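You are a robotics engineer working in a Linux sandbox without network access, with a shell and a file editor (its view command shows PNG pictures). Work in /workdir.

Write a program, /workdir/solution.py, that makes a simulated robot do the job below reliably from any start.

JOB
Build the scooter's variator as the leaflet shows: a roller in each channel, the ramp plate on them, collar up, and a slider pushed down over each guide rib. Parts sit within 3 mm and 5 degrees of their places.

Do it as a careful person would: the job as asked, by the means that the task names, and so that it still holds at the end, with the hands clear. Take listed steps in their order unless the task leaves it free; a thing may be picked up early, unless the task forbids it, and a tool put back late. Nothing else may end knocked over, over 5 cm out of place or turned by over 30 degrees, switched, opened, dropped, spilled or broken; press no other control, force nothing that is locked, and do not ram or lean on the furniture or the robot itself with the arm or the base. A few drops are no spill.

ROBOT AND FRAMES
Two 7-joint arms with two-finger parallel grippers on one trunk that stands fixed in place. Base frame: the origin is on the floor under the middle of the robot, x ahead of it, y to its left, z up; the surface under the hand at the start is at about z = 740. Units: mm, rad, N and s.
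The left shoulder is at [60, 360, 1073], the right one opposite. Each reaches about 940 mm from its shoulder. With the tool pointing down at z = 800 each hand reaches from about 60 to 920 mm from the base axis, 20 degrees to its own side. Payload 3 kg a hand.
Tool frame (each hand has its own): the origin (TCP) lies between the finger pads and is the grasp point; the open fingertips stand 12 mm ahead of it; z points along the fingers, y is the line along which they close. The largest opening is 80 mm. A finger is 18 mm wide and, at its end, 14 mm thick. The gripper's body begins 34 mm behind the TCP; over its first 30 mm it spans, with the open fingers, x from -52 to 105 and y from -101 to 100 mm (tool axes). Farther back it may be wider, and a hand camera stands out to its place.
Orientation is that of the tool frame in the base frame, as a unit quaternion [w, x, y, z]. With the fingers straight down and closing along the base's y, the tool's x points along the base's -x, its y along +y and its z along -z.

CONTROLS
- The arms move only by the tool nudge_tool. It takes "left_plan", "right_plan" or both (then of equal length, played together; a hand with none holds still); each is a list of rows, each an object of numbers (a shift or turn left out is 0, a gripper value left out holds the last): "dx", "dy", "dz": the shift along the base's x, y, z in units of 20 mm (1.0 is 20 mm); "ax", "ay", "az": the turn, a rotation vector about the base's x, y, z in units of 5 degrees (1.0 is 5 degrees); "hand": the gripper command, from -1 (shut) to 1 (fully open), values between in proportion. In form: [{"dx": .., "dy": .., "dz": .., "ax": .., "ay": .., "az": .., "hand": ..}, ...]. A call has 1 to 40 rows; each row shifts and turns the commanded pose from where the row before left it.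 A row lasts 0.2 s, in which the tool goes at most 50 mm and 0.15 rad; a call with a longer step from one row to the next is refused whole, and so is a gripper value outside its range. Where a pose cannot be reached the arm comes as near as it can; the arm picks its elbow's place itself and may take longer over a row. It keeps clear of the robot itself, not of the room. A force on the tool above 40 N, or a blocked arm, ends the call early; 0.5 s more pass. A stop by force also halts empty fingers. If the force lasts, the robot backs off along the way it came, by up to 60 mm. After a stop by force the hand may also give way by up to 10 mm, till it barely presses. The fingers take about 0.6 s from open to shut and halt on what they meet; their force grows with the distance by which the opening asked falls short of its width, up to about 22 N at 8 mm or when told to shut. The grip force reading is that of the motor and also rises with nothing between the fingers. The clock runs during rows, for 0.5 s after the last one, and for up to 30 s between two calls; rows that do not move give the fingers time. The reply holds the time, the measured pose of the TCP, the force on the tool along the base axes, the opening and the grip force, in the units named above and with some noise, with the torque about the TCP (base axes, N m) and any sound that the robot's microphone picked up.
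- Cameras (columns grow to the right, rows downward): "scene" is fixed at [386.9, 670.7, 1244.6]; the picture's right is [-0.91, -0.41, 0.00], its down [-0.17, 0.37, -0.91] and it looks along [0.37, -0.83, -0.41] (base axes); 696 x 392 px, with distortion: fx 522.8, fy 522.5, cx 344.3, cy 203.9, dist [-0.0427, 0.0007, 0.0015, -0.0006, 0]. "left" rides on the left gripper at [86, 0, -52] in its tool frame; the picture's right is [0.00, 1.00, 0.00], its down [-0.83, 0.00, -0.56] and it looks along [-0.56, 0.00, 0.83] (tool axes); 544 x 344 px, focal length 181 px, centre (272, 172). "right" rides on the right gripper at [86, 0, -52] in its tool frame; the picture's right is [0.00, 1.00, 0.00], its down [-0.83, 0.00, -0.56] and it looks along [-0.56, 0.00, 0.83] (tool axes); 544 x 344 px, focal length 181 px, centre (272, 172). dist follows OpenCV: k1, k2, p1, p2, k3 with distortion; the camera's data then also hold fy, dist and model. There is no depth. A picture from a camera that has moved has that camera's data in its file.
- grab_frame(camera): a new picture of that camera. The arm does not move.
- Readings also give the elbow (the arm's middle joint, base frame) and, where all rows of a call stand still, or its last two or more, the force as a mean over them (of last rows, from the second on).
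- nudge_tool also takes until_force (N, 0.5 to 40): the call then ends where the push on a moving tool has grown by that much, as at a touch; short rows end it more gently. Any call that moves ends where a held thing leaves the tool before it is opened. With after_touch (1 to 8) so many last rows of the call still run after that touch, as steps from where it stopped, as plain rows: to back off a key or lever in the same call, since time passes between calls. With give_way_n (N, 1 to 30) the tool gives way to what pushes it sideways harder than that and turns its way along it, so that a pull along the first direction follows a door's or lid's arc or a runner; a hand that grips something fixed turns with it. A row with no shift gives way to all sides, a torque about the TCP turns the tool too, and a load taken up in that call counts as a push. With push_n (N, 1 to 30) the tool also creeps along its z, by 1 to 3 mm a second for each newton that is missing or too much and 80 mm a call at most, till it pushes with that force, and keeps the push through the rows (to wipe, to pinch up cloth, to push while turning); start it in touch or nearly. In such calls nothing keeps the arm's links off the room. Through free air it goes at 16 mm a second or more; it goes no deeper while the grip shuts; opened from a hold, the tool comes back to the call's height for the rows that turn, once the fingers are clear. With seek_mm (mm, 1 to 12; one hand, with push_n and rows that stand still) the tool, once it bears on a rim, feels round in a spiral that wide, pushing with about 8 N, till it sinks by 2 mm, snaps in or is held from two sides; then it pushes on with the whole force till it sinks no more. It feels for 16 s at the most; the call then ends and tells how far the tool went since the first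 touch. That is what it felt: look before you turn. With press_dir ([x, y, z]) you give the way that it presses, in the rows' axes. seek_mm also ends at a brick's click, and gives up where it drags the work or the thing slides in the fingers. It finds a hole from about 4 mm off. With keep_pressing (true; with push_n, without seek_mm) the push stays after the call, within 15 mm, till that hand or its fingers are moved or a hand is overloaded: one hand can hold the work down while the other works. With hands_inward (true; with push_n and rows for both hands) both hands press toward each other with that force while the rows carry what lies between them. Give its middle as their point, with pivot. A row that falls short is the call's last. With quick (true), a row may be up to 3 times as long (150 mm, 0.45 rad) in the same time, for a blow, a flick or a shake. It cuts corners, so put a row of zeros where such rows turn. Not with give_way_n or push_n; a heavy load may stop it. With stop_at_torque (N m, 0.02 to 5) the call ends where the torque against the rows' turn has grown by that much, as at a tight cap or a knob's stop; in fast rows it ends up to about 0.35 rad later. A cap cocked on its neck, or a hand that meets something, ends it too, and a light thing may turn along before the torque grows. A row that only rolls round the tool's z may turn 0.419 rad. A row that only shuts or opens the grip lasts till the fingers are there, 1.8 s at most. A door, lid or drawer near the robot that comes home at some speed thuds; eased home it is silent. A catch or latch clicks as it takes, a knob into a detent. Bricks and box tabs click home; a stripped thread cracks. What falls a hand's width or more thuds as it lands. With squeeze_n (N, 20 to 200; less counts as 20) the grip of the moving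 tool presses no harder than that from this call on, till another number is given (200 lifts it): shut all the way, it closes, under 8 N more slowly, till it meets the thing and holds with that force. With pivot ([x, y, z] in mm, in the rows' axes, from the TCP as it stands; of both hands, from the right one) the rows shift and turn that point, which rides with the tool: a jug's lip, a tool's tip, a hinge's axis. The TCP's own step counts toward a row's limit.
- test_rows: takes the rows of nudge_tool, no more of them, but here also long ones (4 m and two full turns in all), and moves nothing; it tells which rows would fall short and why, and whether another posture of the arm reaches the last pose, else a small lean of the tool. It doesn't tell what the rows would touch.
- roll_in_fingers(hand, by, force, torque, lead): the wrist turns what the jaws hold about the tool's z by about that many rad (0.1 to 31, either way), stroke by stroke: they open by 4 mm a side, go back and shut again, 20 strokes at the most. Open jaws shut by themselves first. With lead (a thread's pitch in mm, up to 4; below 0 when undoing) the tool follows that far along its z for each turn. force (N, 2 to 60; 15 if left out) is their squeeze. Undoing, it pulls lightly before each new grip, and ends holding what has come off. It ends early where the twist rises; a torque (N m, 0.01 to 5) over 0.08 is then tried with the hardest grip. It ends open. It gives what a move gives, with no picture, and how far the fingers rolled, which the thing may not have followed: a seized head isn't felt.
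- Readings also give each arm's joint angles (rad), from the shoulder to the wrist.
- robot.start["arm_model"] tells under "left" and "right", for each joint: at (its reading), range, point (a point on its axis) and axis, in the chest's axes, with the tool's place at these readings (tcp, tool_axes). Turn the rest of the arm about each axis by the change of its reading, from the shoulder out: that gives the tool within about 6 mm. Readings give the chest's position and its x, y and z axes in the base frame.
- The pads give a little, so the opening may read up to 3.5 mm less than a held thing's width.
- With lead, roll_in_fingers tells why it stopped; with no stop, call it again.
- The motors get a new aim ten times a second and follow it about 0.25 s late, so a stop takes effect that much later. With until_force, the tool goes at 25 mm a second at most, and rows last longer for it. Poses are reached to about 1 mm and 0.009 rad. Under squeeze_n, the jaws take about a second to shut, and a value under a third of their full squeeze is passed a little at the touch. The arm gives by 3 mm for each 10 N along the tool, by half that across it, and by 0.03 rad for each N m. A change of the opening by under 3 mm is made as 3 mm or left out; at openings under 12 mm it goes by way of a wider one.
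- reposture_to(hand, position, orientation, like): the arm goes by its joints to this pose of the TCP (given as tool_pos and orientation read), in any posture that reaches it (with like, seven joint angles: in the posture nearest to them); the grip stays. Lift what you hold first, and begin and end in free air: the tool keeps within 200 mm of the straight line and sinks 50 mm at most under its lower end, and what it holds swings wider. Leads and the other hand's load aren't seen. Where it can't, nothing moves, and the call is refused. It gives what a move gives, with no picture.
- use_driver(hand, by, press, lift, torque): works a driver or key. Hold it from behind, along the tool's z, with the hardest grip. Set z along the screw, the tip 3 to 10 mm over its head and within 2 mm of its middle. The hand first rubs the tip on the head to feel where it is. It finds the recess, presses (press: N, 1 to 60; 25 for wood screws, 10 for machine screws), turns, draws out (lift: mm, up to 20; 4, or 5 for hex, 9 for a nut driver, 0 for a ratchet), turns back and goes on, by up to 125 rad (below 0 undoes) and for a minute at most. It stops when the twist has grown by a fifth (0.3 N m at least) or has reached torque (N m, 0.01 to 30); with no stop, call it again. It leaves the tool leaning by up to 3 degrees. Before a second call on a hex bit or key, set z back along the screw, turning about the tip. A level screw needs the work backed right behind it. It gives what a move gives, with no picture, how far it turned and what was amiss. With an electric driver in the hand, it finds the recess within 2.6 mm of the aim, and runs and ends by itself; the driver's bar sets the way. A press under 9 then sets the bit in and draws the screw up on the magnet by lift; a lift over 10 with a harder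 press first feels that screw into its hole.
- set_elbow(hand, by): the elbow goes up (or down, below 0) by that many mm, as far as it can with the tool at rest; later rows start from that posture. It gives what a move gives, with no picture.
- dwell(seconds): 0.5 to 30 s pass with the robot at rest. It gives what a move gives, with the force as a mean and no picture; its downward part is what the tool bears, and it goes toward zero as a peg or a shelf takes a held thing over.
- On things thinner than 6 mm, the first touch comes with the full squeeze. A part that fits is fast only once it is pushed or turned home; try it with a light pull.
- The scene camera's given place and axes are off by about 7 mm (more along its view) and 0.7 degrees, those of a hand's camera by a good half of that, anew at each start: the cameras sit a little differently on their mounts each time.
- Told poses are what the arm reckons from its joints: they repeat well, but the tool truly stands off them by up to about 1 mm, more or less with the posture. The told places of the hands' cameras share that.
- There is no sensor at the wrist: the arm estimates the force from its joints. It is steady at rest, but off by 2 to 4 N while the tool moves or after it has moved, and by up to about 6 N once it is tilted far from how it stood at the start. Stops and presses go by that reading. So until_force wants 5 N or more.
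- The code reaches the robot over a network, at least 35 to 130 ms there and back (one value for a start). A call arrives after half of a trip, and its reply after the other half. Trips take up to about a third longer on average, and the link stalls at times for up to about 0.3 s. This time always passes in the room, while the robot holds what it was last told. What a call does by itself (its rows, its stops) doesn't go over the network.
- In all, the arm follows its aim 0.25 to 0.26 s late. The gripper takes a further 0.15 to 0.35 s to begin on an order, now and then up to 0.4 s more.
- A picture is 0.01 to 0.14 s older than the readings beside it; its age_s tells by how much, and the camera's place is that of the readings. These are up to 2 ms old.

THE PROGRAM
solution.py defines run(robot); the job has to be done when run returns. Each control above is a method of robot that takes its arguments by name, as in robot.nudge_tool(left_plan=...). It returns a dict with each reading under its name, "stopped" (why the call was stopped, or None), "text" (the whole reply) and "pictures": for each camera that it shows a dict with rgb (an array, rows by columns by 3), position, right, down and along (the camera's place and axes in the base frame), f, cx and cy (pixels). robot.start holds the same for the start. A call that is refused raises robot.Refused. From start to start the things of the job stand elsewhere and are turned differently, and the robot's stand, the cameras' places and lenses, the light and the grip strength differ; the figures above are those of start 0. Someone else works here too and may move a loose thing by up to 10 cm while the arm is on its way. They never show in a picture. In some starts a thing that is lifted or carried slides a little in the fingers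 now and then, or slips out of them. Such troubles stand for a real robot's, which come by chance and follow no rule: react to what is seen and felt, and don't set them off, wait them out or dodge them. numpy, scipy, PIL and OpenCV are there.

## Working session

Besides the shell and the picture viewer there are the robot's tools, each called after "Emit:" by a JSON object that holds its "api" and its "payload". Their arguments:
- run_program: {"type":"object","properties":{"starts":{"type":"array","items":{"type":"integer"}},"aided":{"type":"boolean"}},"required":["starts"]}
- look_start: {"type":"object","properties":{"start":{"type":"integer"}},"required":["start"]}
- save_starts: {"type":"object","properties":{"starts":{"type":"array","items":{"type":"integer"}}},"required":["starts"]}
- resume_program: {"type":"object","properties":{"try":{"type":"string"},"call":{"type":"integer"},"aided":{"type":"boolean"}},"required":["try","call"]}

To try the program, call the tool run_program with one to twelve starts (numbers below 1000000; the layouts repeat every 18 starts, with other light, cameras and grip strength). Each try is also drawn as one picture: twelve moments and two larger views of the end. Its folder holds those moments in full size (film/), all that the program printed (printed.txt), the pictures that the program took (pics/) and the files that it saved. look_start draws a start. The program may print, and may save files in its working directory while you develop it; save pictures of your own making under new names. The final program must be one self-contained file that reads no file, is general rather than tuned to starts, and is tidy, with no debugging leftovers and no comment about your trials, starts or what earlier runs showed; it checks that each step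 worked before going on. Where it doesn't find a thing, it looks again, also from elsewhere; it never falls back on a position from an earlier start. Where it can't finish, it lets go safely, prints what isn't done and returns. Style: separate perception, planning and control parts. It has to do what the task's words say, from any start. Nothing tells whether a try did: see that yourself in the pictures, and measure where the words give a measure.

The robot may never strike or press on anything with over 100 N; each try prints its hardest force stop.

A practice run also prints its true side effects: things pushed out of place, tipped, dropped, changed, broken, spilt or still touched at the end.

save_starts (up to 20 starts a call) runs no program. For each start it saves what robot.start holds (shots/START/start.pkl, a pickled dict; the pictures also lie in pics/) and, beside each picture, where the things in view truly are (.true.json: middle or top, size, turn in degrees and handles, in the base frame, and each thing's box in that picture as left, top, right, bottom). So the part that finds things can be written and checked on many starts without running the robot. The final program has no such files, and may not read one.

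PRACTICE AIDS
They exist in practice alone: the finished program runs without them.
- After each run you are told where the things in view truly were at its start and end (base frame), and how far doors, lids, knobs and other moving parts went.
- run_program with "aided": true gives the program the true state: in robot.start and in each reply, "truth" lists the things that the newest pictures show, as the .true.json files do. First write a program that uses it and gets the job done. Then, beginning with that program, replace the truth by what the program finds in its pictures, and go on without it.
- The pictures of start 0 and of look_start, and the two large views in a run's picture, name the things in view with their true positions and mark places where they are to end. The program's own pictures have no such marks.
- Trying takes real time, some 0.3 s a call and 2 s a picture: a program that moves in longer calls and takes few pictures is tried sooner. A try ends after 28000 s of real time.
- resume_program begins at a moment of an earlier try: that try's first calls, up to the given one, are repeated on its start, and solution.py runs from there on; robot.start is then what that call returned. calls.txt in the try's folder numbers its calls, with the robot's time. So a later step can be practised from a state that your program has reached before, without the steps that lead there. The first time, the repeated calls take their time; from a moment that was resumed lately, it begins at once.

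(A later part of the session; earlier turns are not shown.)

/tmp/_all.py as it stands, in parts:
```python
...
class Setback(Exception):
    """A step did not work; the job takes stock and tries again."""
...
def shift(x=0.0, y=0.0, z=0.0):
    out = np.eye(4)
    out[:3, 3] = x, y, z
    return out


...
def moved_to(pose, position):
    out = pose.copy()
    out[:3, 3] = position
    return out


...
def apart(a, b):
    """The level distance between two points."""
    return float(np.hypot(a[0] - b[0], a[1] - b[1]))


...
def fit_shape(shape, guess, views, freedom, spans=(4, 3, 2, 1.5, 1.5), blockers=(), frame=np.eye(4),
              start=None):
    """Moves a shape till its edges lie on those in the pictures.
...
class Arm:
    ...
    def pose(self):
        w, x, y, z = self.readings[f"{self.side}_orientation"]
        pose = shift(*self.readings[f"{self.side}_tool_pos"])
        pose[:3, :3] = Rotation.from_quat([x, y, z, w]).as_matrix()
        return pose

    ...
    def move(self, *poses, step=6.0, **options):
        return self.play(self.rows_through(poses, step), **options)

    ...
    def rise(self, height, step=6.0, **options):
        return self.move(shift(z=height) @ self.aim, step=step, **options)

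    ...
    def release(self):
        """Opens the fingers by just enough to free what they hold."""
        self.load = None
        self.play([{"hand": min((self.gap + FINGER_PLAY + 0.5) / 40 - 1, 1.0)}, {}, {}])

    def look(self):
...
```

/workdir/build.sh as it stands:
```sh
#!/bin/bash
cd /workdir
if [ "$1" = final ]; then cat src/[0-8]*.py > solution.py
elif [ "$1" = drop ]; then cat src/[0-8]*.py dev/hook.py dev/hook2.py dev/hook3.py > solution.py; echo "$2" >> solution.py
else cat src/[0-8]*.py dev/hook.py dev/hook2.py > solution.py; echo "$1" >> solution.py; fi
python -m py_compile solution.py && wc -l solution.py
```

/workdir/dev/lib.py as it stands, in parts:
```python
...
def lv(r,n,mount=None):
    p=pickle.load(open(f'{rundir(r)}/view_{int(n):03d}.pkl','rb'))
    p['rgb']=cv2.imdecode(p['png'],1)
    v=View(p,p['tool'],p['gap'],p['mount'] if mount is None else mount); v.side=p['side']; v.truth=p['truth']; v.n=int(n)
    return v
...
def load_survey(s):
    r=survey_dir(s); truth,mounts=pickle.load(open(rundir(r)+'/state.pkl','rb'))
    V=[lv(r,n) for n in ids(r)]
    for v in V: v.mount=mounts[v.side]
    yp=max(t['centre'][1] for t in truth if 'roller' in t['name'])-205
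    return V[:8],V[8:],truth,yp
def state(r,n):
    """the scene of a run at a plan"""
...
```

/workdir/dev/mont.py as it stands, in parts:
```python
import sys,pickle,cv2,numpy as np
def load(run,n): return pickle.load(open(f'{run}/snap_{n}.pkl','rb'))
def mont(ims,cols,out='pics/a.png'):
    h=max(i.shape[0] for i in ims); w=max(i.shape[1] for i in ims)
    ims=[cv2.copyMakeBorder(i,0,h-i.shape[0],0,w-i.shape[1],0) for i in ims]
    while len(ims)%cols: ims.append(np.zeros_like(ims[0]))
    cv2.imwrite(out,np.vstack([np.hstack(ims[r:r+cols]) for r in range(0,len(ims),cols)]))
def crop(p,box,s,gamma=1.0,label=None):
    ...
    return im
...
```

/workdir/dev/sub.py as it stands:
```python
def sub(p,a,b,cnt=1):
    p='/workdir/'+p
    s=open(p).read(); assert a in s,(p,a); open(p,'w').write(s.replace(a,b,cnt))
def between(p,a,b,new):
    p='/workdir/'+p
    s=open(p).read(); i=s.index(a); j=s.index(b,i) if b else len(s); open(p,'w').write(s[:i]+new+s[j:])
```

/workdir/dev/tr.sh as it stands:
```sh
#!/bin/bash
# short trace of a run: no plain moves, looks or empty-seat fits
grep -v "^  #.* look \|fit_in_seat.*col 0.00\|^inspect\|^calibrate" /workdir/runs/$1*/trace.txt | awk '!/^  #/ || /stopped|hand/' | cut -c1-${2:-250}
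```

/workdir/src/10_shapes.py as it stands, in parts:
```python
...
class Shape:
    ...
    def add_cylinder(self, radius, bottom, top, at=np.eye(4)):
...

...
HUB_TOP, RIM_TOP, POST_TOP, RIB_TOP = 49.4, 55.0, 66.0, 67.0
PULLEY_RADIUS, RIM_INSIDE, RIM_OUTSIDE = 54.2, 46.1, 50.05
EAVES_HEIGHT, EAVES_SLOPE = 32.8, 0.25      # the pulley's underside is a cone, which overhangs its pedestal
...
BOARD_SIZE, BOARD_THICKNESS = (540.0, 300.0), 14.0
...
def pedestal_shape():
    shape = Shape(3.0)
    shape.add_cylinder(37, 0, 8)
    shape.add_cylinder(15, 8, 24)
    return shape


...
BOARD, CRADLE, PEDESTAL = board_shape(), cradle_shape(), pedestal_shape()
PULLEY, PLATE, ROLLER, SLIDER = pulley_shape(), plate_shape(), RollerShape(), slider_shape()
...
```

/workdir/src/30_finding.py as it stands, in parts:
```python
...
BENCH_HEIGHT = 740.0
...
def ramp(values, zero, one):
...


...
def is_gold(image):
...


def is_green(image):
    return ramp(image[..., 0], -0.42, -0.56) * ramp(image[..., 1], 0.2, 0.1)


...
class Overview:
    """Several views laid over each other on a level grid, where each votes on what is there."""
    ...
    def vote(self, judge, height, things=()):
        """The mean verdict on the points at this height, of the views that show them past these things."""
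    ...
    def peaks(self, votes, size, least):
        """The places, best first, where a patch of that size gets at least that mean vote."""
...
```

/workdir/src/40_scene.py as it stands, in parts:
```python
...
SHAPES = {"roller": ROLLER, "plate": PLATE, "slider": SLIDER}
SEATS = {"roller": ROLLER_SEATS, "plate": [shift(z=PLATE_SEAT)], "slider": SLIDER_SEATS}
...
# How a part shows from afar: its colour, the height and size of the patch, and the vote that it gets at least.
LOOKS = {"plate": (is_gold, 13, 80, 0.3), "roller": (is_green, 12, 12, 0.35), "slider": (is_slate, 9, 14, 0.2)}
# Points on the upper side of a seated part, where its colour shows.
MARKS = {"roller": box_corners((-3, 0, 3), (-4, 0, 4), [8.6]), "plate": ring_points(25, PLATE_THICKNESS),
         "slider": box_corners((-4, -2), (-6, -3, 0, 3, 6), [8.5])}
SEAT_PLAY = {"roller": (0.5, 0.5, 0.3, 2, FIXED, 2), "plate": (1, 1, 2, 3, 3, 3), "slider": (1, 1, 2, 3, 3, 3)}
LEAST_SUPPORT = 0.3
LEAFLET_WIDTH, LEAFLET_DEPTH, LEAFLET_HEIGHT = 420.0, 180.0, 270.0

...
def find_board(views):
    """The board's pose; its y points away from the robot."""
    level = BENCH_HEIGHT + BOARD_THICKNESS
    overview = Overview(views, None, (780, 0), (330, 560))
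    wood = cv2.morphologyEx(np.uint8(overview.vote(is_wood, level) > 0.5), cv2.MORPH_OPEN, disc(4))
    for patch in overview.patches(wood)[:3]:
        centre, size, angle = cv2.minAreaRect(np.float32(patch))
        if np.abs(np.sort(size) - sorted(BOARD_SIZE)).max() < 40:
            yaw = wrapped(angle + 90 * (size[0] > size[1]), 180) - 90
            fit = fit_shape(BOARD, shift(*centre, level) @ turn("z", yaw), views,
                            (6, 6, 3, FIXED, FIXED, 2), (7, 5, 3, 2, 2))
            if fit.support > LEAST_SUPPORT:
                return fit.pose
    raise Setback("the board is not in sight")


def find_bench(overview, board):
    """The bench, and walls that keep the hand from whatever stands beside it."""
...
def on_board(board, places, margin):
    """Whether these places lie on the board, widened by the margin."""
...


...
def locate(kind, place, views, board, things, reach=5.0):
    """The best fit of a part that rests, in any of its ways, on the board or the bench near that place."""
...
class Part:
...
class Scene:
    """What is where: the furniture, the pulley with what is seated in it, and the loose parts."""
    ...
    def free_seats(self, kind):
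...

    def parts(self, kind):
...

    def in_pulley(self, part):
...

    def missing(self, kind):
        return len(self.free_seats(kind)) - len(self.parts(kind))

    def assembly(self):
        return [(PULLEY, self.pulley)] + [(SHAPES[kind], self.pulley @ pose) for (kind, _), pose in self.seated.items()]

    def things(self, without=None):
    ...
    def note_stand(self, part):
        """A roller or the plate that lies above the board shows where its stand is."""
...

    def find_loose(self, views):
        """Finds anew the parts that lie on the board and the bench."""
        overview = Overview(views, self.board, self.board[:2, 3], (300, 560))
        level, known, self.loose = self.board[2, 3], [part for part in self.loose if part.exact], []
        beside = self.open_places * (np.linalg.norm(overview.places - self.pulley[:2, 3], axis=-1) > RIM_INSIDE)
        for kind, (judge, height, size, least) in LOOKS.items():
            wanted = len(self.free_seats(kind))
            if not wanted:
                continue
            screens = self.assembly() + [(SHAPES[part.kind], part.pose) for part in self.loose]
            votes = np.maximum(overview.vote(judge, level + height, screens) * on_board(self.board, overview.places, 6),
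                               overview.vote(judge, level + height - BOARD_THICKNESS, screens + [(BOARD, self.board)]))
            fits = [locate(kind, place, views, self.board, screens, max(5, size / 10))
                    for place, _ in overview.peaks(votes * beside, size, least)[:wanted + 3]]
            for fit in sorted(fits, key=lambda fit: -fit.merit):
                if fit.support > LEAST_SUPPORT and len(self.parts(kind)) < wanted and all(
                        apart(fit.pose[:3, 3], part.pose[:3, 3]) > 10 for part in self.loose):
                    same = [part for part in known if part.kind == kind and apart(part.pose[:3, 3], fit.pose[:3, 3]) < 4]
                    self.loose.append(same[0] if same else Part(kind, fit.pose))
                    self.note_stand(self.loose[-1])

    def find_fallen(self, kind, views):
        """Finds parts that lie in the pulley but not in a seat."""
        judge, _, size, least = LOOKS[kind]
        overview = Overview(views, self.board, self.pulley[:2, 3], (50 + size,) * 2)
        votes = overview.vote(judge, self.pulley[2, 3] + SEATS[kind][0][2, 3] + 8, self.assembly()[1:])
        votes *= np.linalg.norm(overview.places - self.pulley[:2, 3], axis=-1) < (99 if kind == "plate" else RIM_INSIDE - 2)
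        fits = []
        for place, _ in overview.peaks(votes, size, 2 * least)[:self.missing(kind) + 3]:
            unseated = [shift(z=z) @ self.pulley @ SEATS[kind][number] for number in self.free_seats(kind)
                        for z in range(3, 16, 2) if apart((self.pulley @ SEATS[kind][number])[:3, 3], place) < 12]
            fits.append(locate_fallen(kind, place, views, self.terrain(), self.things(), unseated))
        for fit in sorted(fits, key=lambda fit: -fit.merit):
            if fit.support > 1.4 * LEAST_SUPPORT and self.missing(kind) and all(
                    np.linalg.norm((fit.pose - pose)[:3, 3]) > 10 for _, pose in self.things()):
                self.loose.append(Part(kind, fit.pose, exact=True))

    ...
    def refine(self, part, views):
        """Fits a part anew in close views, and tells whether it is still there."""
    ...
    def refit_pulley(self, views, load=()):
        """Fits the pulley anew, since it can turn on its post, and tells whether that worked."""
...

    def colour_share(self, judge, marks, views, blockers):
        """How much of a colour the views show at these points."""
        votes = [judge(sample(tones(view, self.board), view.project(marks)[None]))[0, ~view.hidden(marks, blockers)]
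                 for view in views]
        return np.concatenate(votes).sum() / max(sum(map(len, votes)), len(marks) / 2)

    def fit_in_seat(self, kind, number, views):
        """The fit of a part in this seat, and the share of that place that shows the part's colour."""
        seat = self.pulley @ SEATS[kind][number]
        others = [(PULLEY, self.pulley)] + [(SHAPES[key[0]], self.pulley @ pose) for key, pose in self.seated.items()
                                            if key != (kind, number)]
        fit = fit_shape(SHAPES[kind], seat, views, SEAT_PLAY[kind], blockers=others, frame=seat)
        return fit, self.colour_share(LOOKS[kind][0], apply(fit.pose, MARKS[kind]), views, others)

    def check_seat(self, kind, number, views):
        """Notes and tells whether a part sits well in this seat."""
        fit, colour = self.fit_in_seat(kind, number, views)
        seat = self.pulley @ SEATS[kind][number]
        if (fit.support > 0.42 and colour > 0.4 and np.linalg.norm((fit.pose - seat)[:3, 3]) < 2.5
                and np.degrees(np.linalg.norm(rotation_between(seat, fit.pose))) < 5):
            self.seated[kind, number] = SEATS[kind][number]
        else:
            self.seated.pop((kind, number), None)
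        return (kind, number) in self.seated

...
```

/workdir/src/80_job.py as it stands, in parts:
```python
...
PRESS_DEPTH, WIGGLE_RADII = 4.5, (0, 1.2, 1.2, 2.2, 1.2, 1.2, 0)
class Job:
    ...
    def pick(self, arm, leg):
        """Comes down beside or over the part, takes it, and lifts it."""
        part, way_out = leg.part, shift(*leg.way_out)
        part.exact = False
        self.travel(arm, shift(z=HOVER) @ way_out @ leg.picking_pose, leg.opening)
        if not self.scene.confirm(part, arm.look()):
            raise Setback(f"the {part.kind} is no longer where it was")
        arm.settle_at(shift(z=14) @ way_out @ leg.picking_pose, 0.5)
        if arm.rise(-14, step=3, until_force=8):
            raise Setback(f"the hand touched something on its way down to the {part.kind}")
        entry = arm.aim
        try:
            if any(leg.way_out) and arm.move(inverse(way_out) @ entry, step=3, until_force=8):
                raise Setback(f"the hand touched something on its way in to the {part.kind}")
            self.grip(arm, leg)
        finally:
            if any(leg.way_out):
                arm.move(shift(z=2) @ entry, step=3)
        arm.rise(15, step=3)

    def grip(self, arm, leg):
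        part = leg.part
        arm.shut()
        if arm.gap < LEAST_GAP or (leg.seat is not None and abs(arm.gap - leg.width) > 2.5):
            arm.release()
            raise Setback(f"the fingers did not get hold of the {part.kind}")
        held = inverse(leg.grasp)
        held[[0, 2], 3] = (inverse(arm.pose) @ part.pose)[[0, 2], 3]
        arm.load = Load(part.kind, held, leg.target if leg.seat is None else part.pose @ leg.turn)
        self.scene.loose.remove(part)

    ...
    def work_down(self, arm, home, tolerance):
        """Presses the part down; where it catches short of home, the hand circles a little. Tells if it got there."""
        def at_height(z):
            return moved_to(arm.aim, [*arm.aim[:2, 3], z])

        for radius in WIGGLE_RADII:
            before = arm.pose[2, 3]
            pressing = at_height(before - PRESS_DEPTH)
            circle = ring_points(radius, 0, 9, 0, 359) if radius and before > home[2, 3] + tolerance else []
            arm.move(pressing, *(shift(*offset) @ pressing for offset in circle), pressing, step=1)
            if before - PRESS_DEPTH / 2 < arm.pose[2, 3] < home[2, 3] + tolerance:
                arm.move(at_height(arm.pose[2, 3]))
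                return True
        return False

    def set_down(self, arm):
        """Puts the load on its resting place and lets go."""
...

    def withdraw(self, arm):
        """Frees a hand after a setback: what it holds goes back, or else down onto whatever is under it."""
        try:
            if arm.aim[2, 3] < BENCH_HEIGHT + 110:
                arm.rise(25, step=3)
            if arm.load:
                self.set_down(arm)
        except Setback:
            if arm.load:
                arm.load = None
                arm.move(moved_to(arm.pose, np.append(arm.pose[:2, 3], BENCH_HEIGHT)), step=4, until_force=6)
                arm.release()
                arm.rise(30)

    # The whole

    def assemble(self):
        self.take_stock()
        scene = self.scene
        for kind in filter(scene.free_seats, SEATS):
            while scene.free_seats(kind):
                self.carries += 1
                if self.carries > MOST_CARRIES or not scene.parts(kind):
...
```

```bash
cd /workdir/dev && python - <<'E'
from sub import *
sub('src/30_finding.py','''    return ramp(image[..., 0], -0.42, -0.56) * ramp(image[..., 1], 0.2, 0.1)
''','''    return ramp(image[..., 0], -0.48, -0.63) * ramp(image[..., 1], 0.2, 0.1)


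def is_green_or_gold(image):
    """A roller is green around a brass core, which is most of what shows when it stands on end."""
    return np.maximum(is_green(image), is_gold(image))
''')
sub('src/40_scene.py','''LOOKS = {"plate": (is_gold, 13, 80, 0.3), "roller": (is_green, 12, 12, 0.35), "slider": (is_slate, 9, 14, 0.2)}
# Points on the upper side of a seated part, where its colour shows.
''','''LOOKS = {"plate": (is_gold, 13, 80, 0.3), "roller": (is_green_or_gold, 12, 12, 0.3), "slider": (is_slate, 9, 14, 0.2)}
# The colour of a seated part, and points on its upper side where that shows.
COLOURS = {"roller": is_green, "plate": is_gold, "slider": is_slate}
''')
sub('src/40_scene.py','self.colour_share(LOOKS[kind][0], apply','self.colour_share(COLOURS[kind], apply')
sub('src/40_scene.py','return len(self.free_seats(kind)) - len(self.parts(kind))','return max(0, len(self.free_seats(kind)) - len(self.parts(kind)))')
between('src/40_scene.py','    def find_loose(self, views):','    def find_fallen(','''    def find_loose(self, views):
        """Finds anew the parts on the board and the bench; a known one that does not show wants a closer look."""
        overview = Overview(views, self.board, self.board[:2, 3], (300, 560))
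        level, known, self.loose = self.board[2, 3], [part for part in self.loose if not self.in_pulley(part)], []
        beside = self.open_places * (np.linalg.norm(overview.places - self.pulley[:2, 3], axis=-1) > PEDESTAL_RADIUS + 3)
        for kind, (judge, height, size, least) in LOOKS.items():
            if not self.missing(kind):
                continue
            screens = self.assembly() + [(SHAPES[part.kind], part.pose) for part in self.loose]
            votes = np.maximum(overview.vote(judge, level + height, screens) * on_board(self.board, overview.places, 6),
                               overview.vote(judge, level + height - BOARD_THICKNESS, screens + [(BOARD, self.board)]))
            fits = [locate(kind, place, views, self.board, screens, max(5, size / 10))
                    for place, _ in overview.peaks(votes * beside, size, least)[:self.missing(kind) + 3]]
            for fit in sorted(fits, key=lambda fit: -fit.merit):
                if fit.support > LEAST_SUPPORT and self.missing(kind) and self.is_vacant(fit.pose):
                    same = [part for part in known if part.kind == kind and apart(part.pose[:3, 3], fit.pose[:3, 3]) < 4]
                    self.loose.append(same[0] if same else Part(kind, fit.pose))
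                    self.note_stand(self.loose[-1])
        self.loose += [Part(part.kind, part.pose) for part in known if self.is_vacant(part.pose)]

''')
sub('src/40_scene.py','''    def assembly(self):''','''    def is_vacant(self, pose, but=None):
        return all(np.linalg.norm((pose - part.pose)[:3, 3]) > 10 for part in self.loose if part is not but)

    def assembly(self):''')
sub('src/40_scene.py','''        if fit.support > LEAST_SUPPORT:
            part.pose, part.exact = fit.pose, True
            self.note_stand(part)
        return fit.support > LEAST_SUPPORT

    def confirm''','''        there = fit.support > LEAST_SUPPORT and self.is_vacant(fit.pose, part)
        if there:
            part.pose, part.exact = fit.pose, True
            self.note_stand(part)
        return there

    def confirm''')
sub('src/10_shapes.py','shape.add_cylinder(37, 0, 8)','shape.add_cylinder(PEDESTAL_RADIUS, 0, 8)')
sub('src/10_shapes.py','PULLEY_RADIUS, RIM_INSIDE, RIM_OUTSIDE = 54.2, 46.1, 50.05','PULLEY_RADIUS, RIM_INSIDE, RIM_OUTSIDE, PEDESTAL_RADIUS = 54.2, 46.1, 50.05, 37.0')
sub('src/80_job.py','''        arm.rise(15, step=3)

    def grip''','''        self.lift(arm, 15)

    def lift(self, arm, height):
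        """Lifts the load; if it is stuck, or takes the pulley along, it is lowered again and let go."""
        scene, load, start = self.scene, arm.load, arm.pose
        stuck = arm.rise(height, step=3, until_force=7)
        if not stuck and apart((start @ load.held)[:3, 3], scene.pulley[:3, 3]) < PULLEY_RADIUS:
            view = arm.look()
            stuck = scene.pulley_is_lifted(view, [(SHAPES[load.kind], view.tool @ load.held)], height)
        if stuck:
            arm.move(start, step=2, until_force=12)
            arm.release()
            raise Setback(f"the {load.kind} is stuck")

    def grip''')
between('src/80_job.py','    def withdraw(self, arm):','    # The whole','''    def withdraw(self, arm):
        """Frees a hand after a setback: what it holds goes back, or else down onto whatever is under it."""
        with contextlib.suppress(Setback):
            if arm.load:
                self.lift(arm, 25)
                self.set_down(arm)
        if arm.load:
            arm.load = None
            arm.move(moved_to(arm.pose, np.append(arm.pose[:2, 3], BENCH_HEIGHT)), step=4, until_force=6)
            arm.release()
        if arm.aim[2, 3] < BENCH_HEIGHT + 110:
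            arm.rise(25, step=3)

''')
sub('src/40_scene.py','''    def colour_share(''','''    def pulley_is_lifted(self, view, load, height):
        """Whether the pulley shows better somewhere up its post than down on it."""
        fits = [fit_shape(PULLEY, shift(z=z) @ self.pulley, [view], (2, 2, 2, 2, 2, 3), (5, 4, 3, 2, 1.5, 1.5),
                          self.things()[1:] + load) for z in np.arange(0, height + 1, 5)]
        best = max(fits, key=lambda fit: fit.support)
        return best.pose[2, 3] > self.pulley[2, 3] + 4 and best.support > max(LEAST_SUPPORT, fits[0].support + 0.1)

    def colour_share(''')
E
cat > t22.py <<'E'
from t20 import *
import time
for s in map(int,sys.argv[1:]):
    V,C,truth,yp=load_survey(s)
    sc=Scene(V); t=time.time(); sc.find_loose(V)
    errs=[]
    for tt in truth:
        k=[k for k in SEATS if k in tt['name']]
        if not k or 'variator' in tt['name']: continue
        d=min([apart(p.pose[:3,3],tt['centre']) for p in sc.parts(k[-1] if 'slider' in k else k[0])] or [99])
        errs.append(round(d,1))
    print(s,len(sc.loose),errs,'%.0fs'%(time.time()-t),flush=True)
E
(timeout 560 python -u t22.py 0 1 2 3 4 5 6 7 8 > /tmp/o1 2>&1 &  timeout 560 python -u t22.py 9 10 11 12 13 14 15 16 17 > /tmp/o2 2>&1; wait); cat /tmp/o1 /tmp/o2
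```

```text
0 10 [0.2, 0.2, 0.1, 0.2, 0.3, 0.4, 0.2, 0.1, 0.2, 0.7] 6s
1 10 [0.4, 0.6, 0.5, 0.7, 0.7, 0.9, 0.3, 0.6, 0.7, 0.6] 6s
2 10 [0.4, 0.3, 0.8, 0.3, 0.7, 1.1, 1.1, 3.6, 0.2, 0.5] 7s
3 10 [0.5, 0.6, 0.6, 0.9, 1.1, 0.8, 0.7, 0.5, 1.0, 0.6] 6s
4 10 [0.3, 0.6, 0.7, 0.4, 0.6, 0.9, 0.9, 0.6, 0.2, 0.6] 6s
5 10 [1.2, 1.0, 0.7, 1.1, 1.1, 1.2, 0.5, 1.1, 1.4, 0.7] 6s
6 10 [1.5, 1.6, 1.4, 1.5, 1.5, 2.2, 1.4, 1.2, 2.2, 0.4] 6s
7 10 [1.2, 1.1, 1.1, 0.8, 0.7, 1.1, 1.6, 1.1, 1.5, 0.9] 6s
8 10 [3.4, 3.1, 1.0, 1.1, 1.1, 1.4, 1.2, 0.1, 0.2, 1.1] 6s
9 10 [0.4, 0.5, 0.5, 0.4, 0.2, 0.3, 1.2, 0.4, 1.5, 1.3] 6s
10 10 [0.5, 0.2, 0.2, 0.4, 0.5, 0.6, 0.2, 1.0, 0.3, 3.5] 8s
11 10 [0.8, 0.4, 0.3, 0.4, 0.6, 0.4, 0.7, 0.4, 0.3, 0.3] 6s
12 10 [0.1, 0.3, 0.3, 0.4, 0.3, 0.3, 0.4, 0.7, 0.3, 0.5] 6s
13 10 [0.3, 0.4, 0.5, 0.1, 0.3, 0.6, 0.7, 0.3, 0.7, 0.4] 6s
14 10 [0.3, 0.2, 0.2, 0.3, 0.2, 0.3, 0.7, 0.3, 0.8, 0.5] 6s
15 10 [1.3, 0.6, 0.7, 0.4, 0.6, 0.6, 0.7, 0.4, 0.7, 0.5] 8s
16 10 [0.7, 0.5, 0.5, 0.6, 0.5, 0.6, 0.4, 1.0, 0.4, 0.8] 6s
17 10 [0.6, 0.6, 0.8, 0.4, 0.2, 0.4, 0.1, 1.6, 1.0, 1.0] 6s
```

```bash
cd /workdir/dev && python - <<'E'
from sub import *
sub('src/80_job.py','''            if arm.load:
                self.lift(arm, 25)''','''            if arm.load:
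                arm.rise(3, step=1)
                self.lift(arm, 22)''')
sub('src/80_job.py','''            if before - PRESS_DEPTH / 2 < arm.pose[2, 3] < home[2, 3] + tolerance:
                arm.move(at_height(arm.pose[2, 3]))
                return True
        return False
''','''            if is_home := before - PRESS_DEPTH / 2 < arm.pose[2, 3] < home[2, 3] + tolerance:
                break
        arm.move(at_height(arm.pose[2, 3]))
        return is_home
''')
E
cat > t23.py <<'E'
from lib import *
import time
sc=state(20,206)
for n in (189,218,221,166,250):
    v=lv(20,n); t=time.time()
    fits=[fit_shape(PULLEY, shift(z=z) @ sc.pulley, [v], (2, 2, 2, 2, 2, 3), (5, 4, 3, 2, 1.5, 1.5), sc.things()[1:]) for z in range(0,41,5)]
    print(n,[(round(f.pose[2,3]-sc.pulley[2,3]),round(f.support,2)) for f in fits],sc.pulley_is_lifted(v,[],25),time.time()-t)
E
python t23.py; cd ..; ./build.sh "pass"; sed -n 112,118p runs/020_start3/calls.txt | cut -c1-150
```

```text
189 [(0, np.float64(0.63)), (3, np.float64(0.27)), (11, np.float64(0.24)), (14, np.float64(0.17)), (19, np.float64(0.12)), (25, np.float64(0.17)), (28, np.float64(0.17)), (34, np.float64(0.13)), (40, np.float64(0.08))] False 0.7795448303222656
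218 [(-1, np.float64(0.11)), (3, np.float64(0.13)), (12, np.float64(0.11)), (16, np.float64(0.12)), (21, np.float64(0.15)), (24, np.float64(0.13)), (30, np.float64(0.09)), (33, np.float64(0.09)), (40, np.float64(0.08))] False 0.8650033473968506
221 [(2, np.float64(0.12)), (6, np.float64(0.12)), (11, np.float64(0.13)), (14, np.float64(0.17)), (20, np.float64(0.18)), (25, np.float64(0.16)), (30, np.float64(0.13)), (34, np.float64(0.11)), (39, np.float64(0.09))] False 0.8533999919891357
166 [(0, np.float64(0.71)), (0, np.float64(0.71)), (9, np.float64(0.31)), (14, np.float64(0.24)), (17, np.float64(0.18)), (22, np.float64(0.13)), (28, np.float64(0.1)), (33, np.float64(0.11)), (40, np.float64(0.1))] False 0.8462040424346924
250 [(0, np.float64(0.71)), (4, np.float64(0.34)), (8, np.float64(0.24)), (13, np.float64(0.17)), (18, np.float64(0.14)), (24, np.float64(0.12)), (28, np.float64(0.1)), (35, np.float64(0.08)), (39, np.float64(0.07))] False 0.8583362102508545
1942 solution.py
112 200.2 s dwell
113 200.3 s grab_frame
114 207.8 s nudge_tool
115 211.8 s nudge_tool
116 212.9 s dwell
117 213.0 s grab_frame
118 219.5 s nudge_tool
```

```bash
cd /workdir/dev && python - <<'E'
from sub import *
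between('src/40_scene.py','    def pulley_is_lifted','    def colour_share(','')
between('src/80_job.py','    def lift(self, arm, height):','    def grip(','''    def lift(self, arm, height):
        """Lifts the load; if it is stuck, or takes the pulley along, it is lowered again and let go."""
        start, kind = arm.pose, arm.load.kind
        over_pulley = apart((start @ arm.load.held)[:3, 3], self.scene.pulley[:3, 3]) < PULLEY_RADIUS
        if arm.rise(height, step=3, until_force=7) or (over_pulley and not self.sight_pulley(arm)):
            arm.move(start, step=2, until_force=12)
            arm.release()
            raise Setback(f"the {kind} is stuck")

    def sight_pulley(self, arm):
        """Looks past the load at the pulley, and tells whether it shows as it should."""
        view = arm.look()
        return self.scene.refit_pulley([view], [(SHAPES[arm.load.kind], view.tool @ arm.load.held)])

''')
sub('src/80_job.py','''        view = arm.look()
        if not scene.refit_pulley([view], [(SHAPES[kind], view.tool @ held)]):
''','''        if not self.sight_pulley(arm):
''')
sub('src/80_job.py','''        over_pulley = apart((start @ arm.load.held)[:3, 3], self.scene.pulley[:3, 3]) < PULLEY_RADIUS
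''','''        over_pulley = self.scene.in_pulley(Part(kind, start @ arm.load.held))
''')
E
cd ..; ./build.sh "pass"; grep -n "^  #1\(09\|1[0-5]\) " runs/020_start3/trace.txt | cut -c1-150; sed -n 108,113p runs/020_start3/trace.txt | cut -c1-150;  head -3 runs/020_start3/calls.txt; wc -l runs/020_start3/calls.txt; head -20 runs/020_start3/printed.txt | cut -c1-200
```

```text
1936 solution.py
110:  #109 t1093.2 r n14 d[51.5, -121.6, 46.8] [21.2]  -> [770.7, -29.8, 844.4] F[0.0, 0.2, 0.9] gap 21.1 0.1  
114:  #110 t1095.7 r n10 d[0.0, 0.0, 25.0]   -> [770.4, -29.8, 869.6] F[0.9, 1.1, 0.3] gap 21.1 0.1  
115:  #111 t1099.7 r n13 d[-36.1, 11.9, -27.4] [80.0]  -> [734.9, -17.4, 842.1] F[0.0, -0.3, 1.0] gap 79.6 0.0  
116:  #113 look right [734.9 -17.4 842.1] roll 120 lean -15 gap 79.6
117:  #114 t1102.8 r n6 d[-5.4, 34.6, -11.0]   -> [729.3, 17.4, 831.1] F[1.7, 1.3, 1.4] gap 79.6 0.0  
grip found ([719.2, 100.0, 769.6], [90.4, 0.0, 0.0]) held ([-6.7, -0.0, 13.7], [0.0, 0.0, 180.0]) plan [-6.5, -0.0, 13.0] 
  #108 t1089.7 r n7 d[0.0, 0.0, 15.0]   -> [718.8, 92.0, 797.4] F[0.6, 1.7, 0.6] gap 13.2 29.0  
  #109 t1093.2 r n14 d[51.5, -121.6, 46.8] [21.2]  -> [770.7, -29.8, 844.4] F[0.0, 0.2, 0.9] gap 21.1 0.1  
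** dropped roller about [770. -30. 844.]
!! aim_at_seat dropped on purpose
!! assemble dropped on purpose
1 2.5 s nudge_tool
2 5.4 s nudge_tool
3 6.5 s dwell
1484 runs/020_start3/calls.txt
Setback: dropped on purpose.
Setback: dropped on purpose.
Setback: dropped on purpose.
Setback: dropped on purpose.
Setback: the left hand was held up (stopped in row 2 (left hand): the force on the tool changed by as much as was asked; the commanded pose now lies on the row's line, as far along as the tool got).
Setback: no roller is to be had.
Setback: no roller is to be had.
Setback: no roller is to be had.
Setback: no roller is to be had.
Setback: no roller is to be had.
Not done; these are not in their places: 1 of 6 roller(s), 1 of 1 plate(s), 3 of 3 slider(s).
calls 1082 real 2507 cpu 492
```

Emit:
{"api": "resume_program", "payload": {"try": "020_start3", "call": 512, "aided": true}}

```text
start 3: the program ran to its end; ended at 1927 s after 410 calls; force stops 0; side effects: none; picture: runs/021_start3/film.png
truly, at the start (base frame, mm): roller weight middle [799.0, 155.0, 768.0], turned -90.0 degrees; roller weight middle [799.0, 100.0, 768.0], turned -90.0 degrees; roller weight middle [799.0, 45.0, 768.0], turned -90.0 degrees; roller weight middle [719.0, 155.0, 768.0], turned -90.0 degrees; roller weight middle [719.0, 100.0, 768.0], turned -90.0 degrees; roller weight middle [719.0, 45.0, 768.0], turned -90.0 degrees; ramp plate middle [804.0, -215.0, 771.0], turned -50.0 degrees; guide slider middle [870.0, 110.0, 762.0], turned 136.0 degrees; guide slider middle [713.0, -123.0, 762.0], turned -83.0 degrees; guide slider middle [615.0, -167.0, 762.0], turned -24.0 degrees; variator pulley middle [769.0, -50.0, 799.0], turned -90.0 degrees
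truly, at the end (base frame, mm): ramp plate middle [769.0, -50.0, 814.0], turned 30.0 degrees; guide slider middle [731.0, -50.0, 810.0], turned -179.0 degrees; guide slider middle [788.0, -82.0, 810.0], turned -60.0 degrees; guide slider middle [788.0, -16.0, 810.0], turned 61.0 degrees
The variator is built.
calls 410 real 1012 cpu 128
```

```bash
cd /workdir && dev/tr.sh 021 200 | grep -v "^refine\|^confirm\|\[80.0\]" | head -150
```

```text
find_loose [('p', [804, -215, 765], 0), ('r', [800, 155, 770], 0), ('r', [719, 45, 770], 0), ('r', [673, -13, 762], 0), ('r', [797, -10, 764], 0), ('r', [818, -61, 764], 0), ('s', [615, -166, 764], 0)
refit_pulley True ([769.1, -50.0, 755.3], [61.6, -0.0, 0.0]) sup 0.65 
fit_in_seat plate 0 ([0.2, 0.7, 2.0], [-0.8, -0.1, 0.8]) sup 0.30 len 534 col 0.04 
fit_in_seat roller 4 ([-0.3, 0.0, 0.2], [0.1, 0.0, -0.8]) sup 0.57 len 149 col 1.00 
find_fallen roller [([769.8, -23.1, 802.8], [99.3, 6.3, 46.4])] (1.9s)
take_stock done (22.8s)
plan_leg === roller right w22 aside -1 from ([769.8, -23.1, 802.8], [99.3, 6.3, 46.4]) seat None cost 12.1 lean -9->-9 target [670.  31. 766.] way [ 0.  0. -0.] (5.3s)
grip found ([770.0, -22.6, 802.8], [99.0, 6.3, 46.4]) held ([-4.3, 0.0, 9.4], [164.7, 2.4, -136.0]) plan [-3.9, 0.0, 8.4] 
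refit_pulley True ([769.1, -50.4, 755.6], [60.1, -0.0, 0.0]) sup 0.56 
plan_leg === roller left w14 aside 0 from ([799.3, 154.6, 769.4], [90.9, 0.0, 0.0]) seat 1 cost 7.7 lean 0->-0 target [745. -37. 805.] way [0. 0. 0.] (2.7s)
grip found ([799.3, 154.2, 769.4], [89.2, 0.0, 0.0]) held ([5.5, 0.0, 13.0], [0.0, 0.0, 180.0]) plan [5.0, 0.0, 13.0] 
refit_pulley True ([769.2, -51.4, 755.8], [60.3, -0.0, 0.0]) sup 0.63 
aim_at_seat in hand ([4.6, 0.0, 13.2], [-0.2, 0.0, 0.4]) vs [5.5, 0.0, 13.0] sup 0.66 
fit_in_seat roller 1 ([0.1, 0.3, -0.2], [0.1, -0.0, 0.2]) sup 0.71 len 74 col 1.00 
plan_leg === roller right w14 aside 0 from ([719.3, 44.3, 769.3], [89.4, -0.0, 0.0]) seat 3 cost 9.2 lean 0->0 target [769. -79. 807.] way [0. 0. 0.] (1.9s)
grip found ([719.4, 45.3, 769.5], [89.8, -0.0, 0.0]) held ([4.6, 0.0, 15.2], [0.0, 0.0, 180.0]) plan [5.0, 0.0, 15.0] 
refit_pulley True ([768.9, -50.4, 755.7], [60.2, -0.0, 0.0]) sup 0.66 
aim_at_seat in hand ([5.1, 0.1, 14.5], [0.2, -0.0, 1.3]) vs [4.6, 0.0, 15.2] sup 0.73 
fit_in_seat roller 3 ([0.1, -0.4, -0.0], [-2.0, 0.0, 0.2]) sup 0.80 len 92 col 0.79 
plan_leg === roller left w18 aside 0 from ([672.4, -13.1, 762.7], [45.0, 0.0, 90.0]) seat None cost 30.6 lean -45->45 target [617.  -9. 764.] way [0. 0. 0.] (7.1s)
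grip found ([671.3, -13.6, 762.6], [45.0, 0.0, 90.0]) held ([-0.7, -0.0, 9.9], [90.0, -0.0, 45.0]) plan [-0.0, -0.0, 9.0] 
plan_leg === roller right w14 aside 0 from ([618.3, -12.1, 764.3], [88.9, 0.0, -0.0]) seat 2 cost 9.2 lean -0->-0 target [745. -64. 806.] way [0. 0. 0.] 
grip found ([618.2, -11.7, 764.5], [88.6, 0.0, -0.0]) held ([5.1, 0.0, 14.8], [0.0, 0.0, 180.0]) plan [5.0, 0.0, 15.0] 
refit_pulley True ([768.9, -50.2, 755.7], [60.2, -0.0, 0.0]) sup 0.66 
aim_at_seat in hand ([6.0, -0.1, 14.1], [-0.4, -0.0, -0.1]) vs [5.1, 0.0, 14.8] sup 0.51 
fit_in_seat roller 2 ([0.1, 0.3, -0.0], [1.2, -0.0, 0.4]) sup 0.72 len 68 col 0.98 
plan_leg === roller left w14 aside -3 from ([797.4, -10.1, 764.2], [85.1, 0.0, -0.0]) seat None cost 5.1 lean -48->-48 target [670.  71. 764.] way [ 1. 22. -0.] (17.6s)
grip found ([797.4, -10.1, 764.2], [85.1, 0.0, -0.0]) held ([1.2, 0.0, 13.5], [-177.1, 48.0, -177.9]) plan [0.7, 0.0, 12.4] 
plan_leg === roller right w14 aside 0 from ([669.5, 68.9, 764.4], [84.1, -0.0, -0.0]) seat 0 cost 9.4 lean 0->0 target [769. -23. 806.] way [0. 0. 0.] 
grip found ([668.7, 69.4, 764.6], [86.2, -0.0, -0.0]) held ([-5.1, -0.0, 14.8], [180.0, 0.0, 180.0]) plan [-5.0, -0.0, 15.0] 
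refit_pulley True ([769.0, -50.6, 755.6], [60.3, -0.0, 0.0]) sup 0.46 
aim_at_seat in hand ([-5.7, -0.1, 15.1], [-0.9, 0.0, 0.5]) vs [-5.1, -0.0, 14.8] sup 0.84 
fit_in_seat roller 0 ([0.0, 0.3, 0.0], [-1.4, -0.0, -0.2]) sup 0.78 len 66 col 0.83 
plan_leg === roller left w18 aside -3 from ([675.6, 27.5, 761.9], [105.0, -0.0, 90.0]) seat None cost 4.2 lean 0->0 target [670.  31. 762.] way [-0.  0.  0.] (38.1s)
grip found ([677.6, 28.6, 762.0], [105.0, -0.0, 90.0]) held ([0.1, -0.0, 10.7], [-135.0, 0.0, -90.0]) plan [-0.0, -0.0, 10.8] 
plan_leg === roller left w18 aside 0 from ([670.8, 30.7, 762.6], [45.0, -0.0, 90.0]) seat None cost 31.4 lean 37->-52 target [617.  31. 764.] way [0. 0. 0.] (6.8s)
grip found ([669.3, 31.5, 762.7], [45.0, -0.0, 90.0]) held ([0.1, -0.0, 9.4], [-90.0, 0.0, 52.5]) plan [-0.0, -0.0, 9.0] 
plan_leg === roller right w14 aside 0 from ([617.2, 31.7, 764.2], [119.9, 0.0, -0.0]) seat 5 cost 9.8 lean -0->-0 target [793. -37. 806.] way [0. 0. 0.] 
grip found ([617.1, 32.6, 764.2], [119.3, 0.0, -0.0]) held ([-4.9, -0.0, 15.4], [180.0, 0.0, 180.0]) plan [-5.0, -0.0, 15.0] 
refit_pulley True ([769.3, -50.5, 756.0], [60.3, -0.0, 0.0]) sup 0.48 
aim_at_seat in hand ([-5.5, 0.2, 15.8], [0.6, 0.0, 0.5]) vs [-4.9, -0.0, 15.4] sup 0.62 
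fit_in_seat roller 5 ([-0.1, 0.4, -0.1], [-0.1, -0.0, -0.4]) sup 0.79 len 57 col 1.00 
refit_pulley True ([768.8, -50.2, 755.1], [60.2, -0.0, 0.0]) sup 0.64 
fit_in_seat roller 0 ([-0.5, 0.5, -0.0], [1.3, -0.0, 0.4]) sup 0.62 len 152 col 0.89 
fit_in_seat roller 1 ([0.1, 0.4, 0.1], [0.1, 0.0, -1.2]) sup 0.51 len 103 col 0.93 
fit_in_seat roller 2 ([0.0, 0.2, 0.1], [-0.9, -0.0, -0.9]) sup 0.52 len 115 col 0.96 
fit_in_seat roller 3 ([0.4, -0.7, 0.0], [0.1, -0.0, 0.2]) sup 0.72 len 245 col 0.90 
fit_in_seat roller 4 ([0.5, -0.1, 0.1], [0.9, 0.0, -0.8]) sup 0.53 len 129 col 0.99 
fit_in_seat roller 5 ([0.4, -0.1, 0.2], [0.3, -0.0, -0.1]) sup 0.67 len 156 col 1.00 
plan_leg === plate right w28 aside 0 from ([804.3, -214.8, 765.1], [100.0, -0.0, -0.0]) seat 0 cost 4.9 lean 0->0 target [769. -50. 808.] way [0. 0. 0.] 
grip found ([804.2, -214.6, 765.3], [100.1, -0.0, -0.0]) held ([-0.8, -0.0, 18.2], [30.0, 0.0, 180.0]) plan [-0.0, -0.0, 18.0] 
refit_pulley True ([769.1, -50.2, 755.4], [60.4, -0.0, 0.0]) sup 0.58 
aim_at_seat in hand ([-1.2, 0.1, 18.4], [0.1, 0.1, 0.1]) vs [-0.8, -0.0, 18.2] sup 0.69 
  #319 t1753.0 r n13 d[0.0, 0.0, -8.0]  {'until_force': 6} -> [768.7, -51.0, 826.6] F[0.5, 1.1, 0.9] gap 27.7 29.1 stopped in row 11 (right hand): the force on the tool changed by as much as was asked
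work_down True [ 0.4 -0.4  0.3] 
fit_in_seat plate 0 ([0.2, -0.4, -0.1], [-0.3, -0.0, -0.1]) sup 0.83 len 476 col 1.00 
refit_pulley True ([768.6, -50.2, 755.5], [60.3, -0.0, 0.0]) sup 0.38 (2.0s)
fit_in_seat plate 0 ([0.7, -0.7, -0.4], [-0.3, 0.3, -0.2]) sup 0.72 len 1028 col 0.87 
fit_in_seat slider 0 ([0.2, 0.3, -0.7], [0.5, 2.6, 2.4]) sup 0.33 len 100 col 0.60 
fit_in_seat slider 1 ([0.3, 0.4, -0.0], [0.1, 2.7, 1.7]) sup 0.37 len 107 col 0.36 
fit_in_seat slider 2 ([0.9, -1.0, -0.6], [-0.3, 1.7, -2.8]) sup 0.32 len 108 col 0.58 
plan_leg === slider left w17 aside 0 from ([870.7, 109.6, 764.5], [135.9, -0.0, 0.0]) seat 1 cost 9.6 lean 22->22 target [730. -50. 812.] way [0. 0. 0.] 
grip found ([869.6, 110.0, 764.4], [134.2, -0.0, 0.0]) held ([1.9, 0.0, 15.2], [0.0, 22.5, 180.0]) plan [1.6, 0.0, 15.4] 
refit_pulley True ([768.5, -51.2, 755.8], [60.4, -0.0, 0.0]) sup 0.42 
aim_at_seat in hand ([1.5, -0.1, 15.0], [-0.2, 0.1, -0.0]) vs [1.9, 0.0, 15.2] sup 0.46 
work_down True [1.6 0.2 0.4] 
fit_in_seat slider 1 ([-0.1, 0.1, 0.7], [0.5, -0.8, -1.5]) sup 0.47 len 71 col 0.18 
refit_pulley True ([768.8, -51.4, 755.4], [60.2, -0.0, 0.0]) sup 0.41 (1.9s)
fit_in_seat plate 0 ([-0.1, -0.4, -0.2], [0.1, -0.2, -0.3]) sup 0.68 len 1226 col 0.76 
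fit_in_seat slider 0 ([0.6, 1.2, -0.7], [0.2, 0.6, 1.1]) sup 0.27 len 105 col 0.45 
fit_in_seat slider 1 ([-0.9, 0.3, 0.1], [0.1, 0.5, 0.9]) sup 0.64 len 217 col 0.78 
fit_in_seat slider 2 ([-0.1, -1.1, -0.9], [-0.5, 4.4, -3.1]) sup 0.32 len 105 col 0.60 
plan_leg === slider right w17 aside 0 from ([713.5, -123.8, 764.2], [-82.8, -0.0, 0.0]) seat 2 cost 6.9 lean 7->8 target [788. -84. 812.] way [0. 0. 0.] 
grip found ([713.4, -123.9, 764.3], [-82.7, -0.0, 0.0]) held ([0.9, 0.0, 15.7], [0.0, 7.5, 180.0]) plan [0.6, 0.0, 15.7] 
refit_pulley True ([768.6, -49.9, 756.2], [60.3, -0.0, 0.0]) sup 0.64 
aim_at_seat in hand ([0.8, 0.1, 15.3], [0.0, -0.1, 0.6]) vs [0.9, 0.0, 15.7] sup 0.52 
work_down True [ 0.2 -0.1 -0.8] 
fit_in_seat slider 2 ([-0.0, -0.0, 0.2], [0.8, 0.1, -0.2]) sup 0.79 len 101 col 0.75 
plan_leg === slider right w17 aside 0 from ([615.8, -167.3, 764.0], [-23.6, -0.0, -0.0]) seat 0 cost 6.1 lean 8->8 target [788. -17. 812.] way [0. 0. 0.] 
grip found ([614.0, -165.7, 763.9], [-24.3, -0.0, -0.0]) held ([0.9, -0.0, 14.0], [180.0, -7.5, 180.0]) plan [0.6, -0.0, 14.2] 
refit_pulley True ([769.5, -49.8, 755.4], [60.9, -0.0, 0.0]) sup 0.37 
aim_at_seat in hand ([0.1, 0.1, 14.2], [-0.1, 0.5, -0.2]) vs [0.9, -0.0, 14.0] sup 0.63 
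work_down True [-0.1 -1.1  0.3] 
fit_in_seat slider 0 ([-0.2, -0.5, 0.8], [-0.4, 0.0, -0.4]) sup 0.75 len 121 col 0.84 
refit_pulley True ([769.3, -49.4, 755.0], [60.1, -0.0, 0.0]) sup 0.67 
fit_in_seat plate 0 ([-0.1, 0.2, -0.3], [-0.0, 0.1, -0.0]) sup 0.77 len 984 col 0.87 
fit_in_seat slider 0 ([0.3, 0.2, 0.6], [1.5, -1.1, 1.0]) sup 0.68 len 229 col 1.00 
fit_in_seat slider 1 ([-0.3, -0.1, 0.1], [0.6, 0.8, 0.3]) sup 0.71 len 225 col 1.00 
fit_in_seat slider 2 ([-0.9, -0.2, 0.7], [0.7, -1.2, 1.9]) sup 0.76 len 310 col 1.00 
assemble done (126.9s)
```

View /workdir/runs/021_start3/film.png

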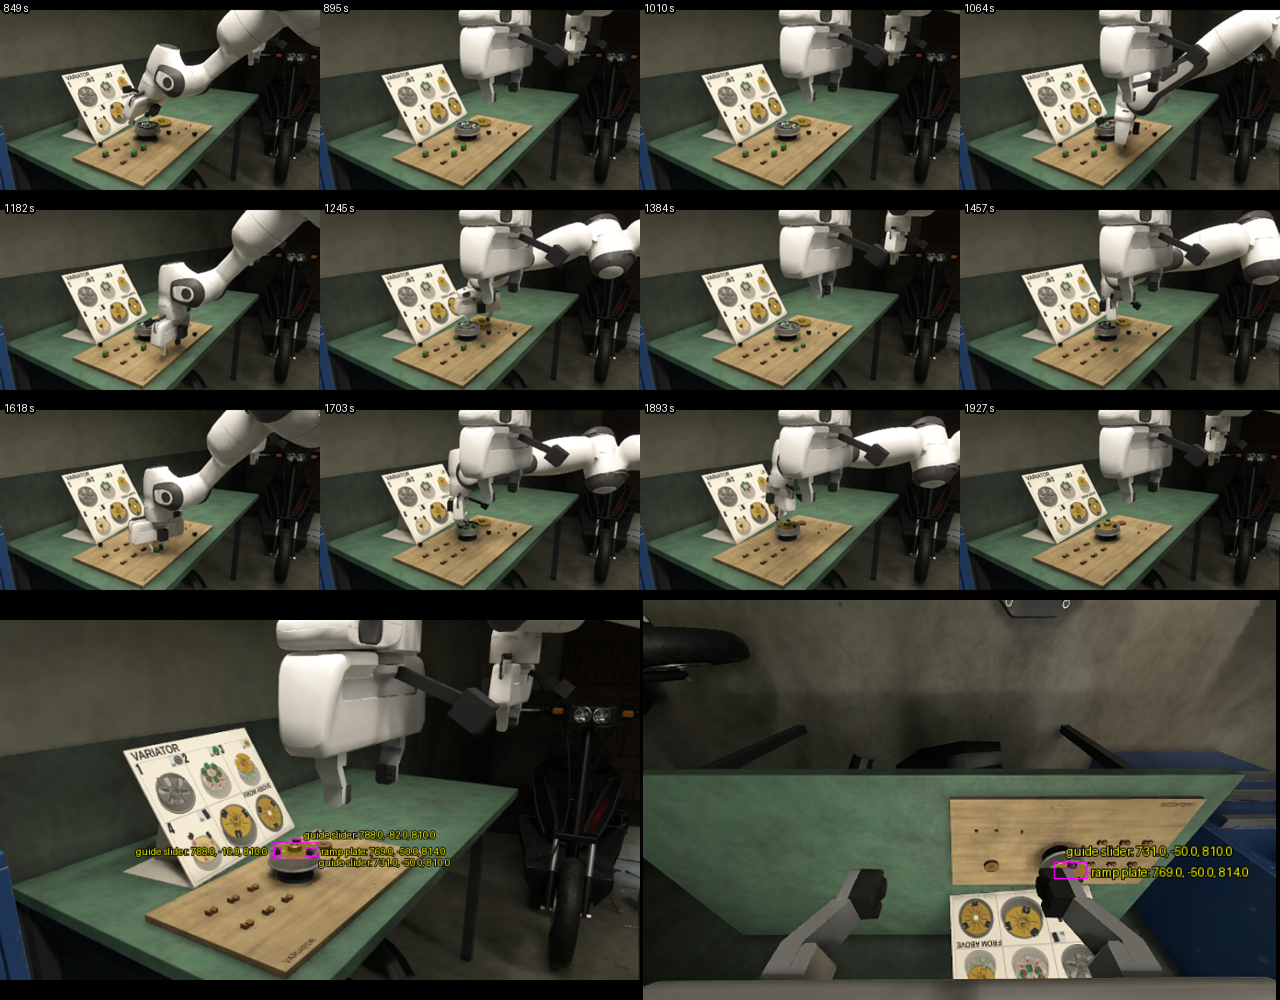

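```bash
cd /workdir/dev && python - <<'E'
from sub import *
sub('src/40_scene.py','''LEAST_SUPPORT = 0.3
''','''LEAST_SUPPORT, LEAST_SEATED_SUPPORT = 0.3, {"roller": 0.36, "plate": 0.45, "slider": 0.5}
''')
sub('src/40_scene.py','if (fit.support > 0.42 and colour > 0.4 and np.linalg.norm((fit.pose - seat)[:3, 3]) < 2.5','if (fit.support > LEAST_SEATED_SUPPORT[kind] and colour > 0.4 and np.linalg.norm((fit.pose - seat)[:3, 3]) < 2.5')
E
cat > sum.sh <<'E'
#!/bin/bash
# very short trace of a run
for d in /workdir/runs/$1*; do echo "## $d"; cat $d/printed.txt | cut -c1-200; grep "^plan_leg\|^!!\|^\*\*\|^work_down\|^find_fallen\|^refine.*False\|^refit_pulley False\|^confirm False\|stopped" $d/trace.txt | grep -v "^!! assemble" | sed 's/plan_leg === //; s/-0\.0/0/g; s/, 0\.0/, 0/g; s/aside 0 //; s/way \[[-0. ]*\]//; s/the force on the tool changed by as much as was asked//' | cut -c1-${2:-190}; done
E
chmod +x sum.sh; cd ..; ./build.sh "pass"
```

```text
1936 solution.py
```

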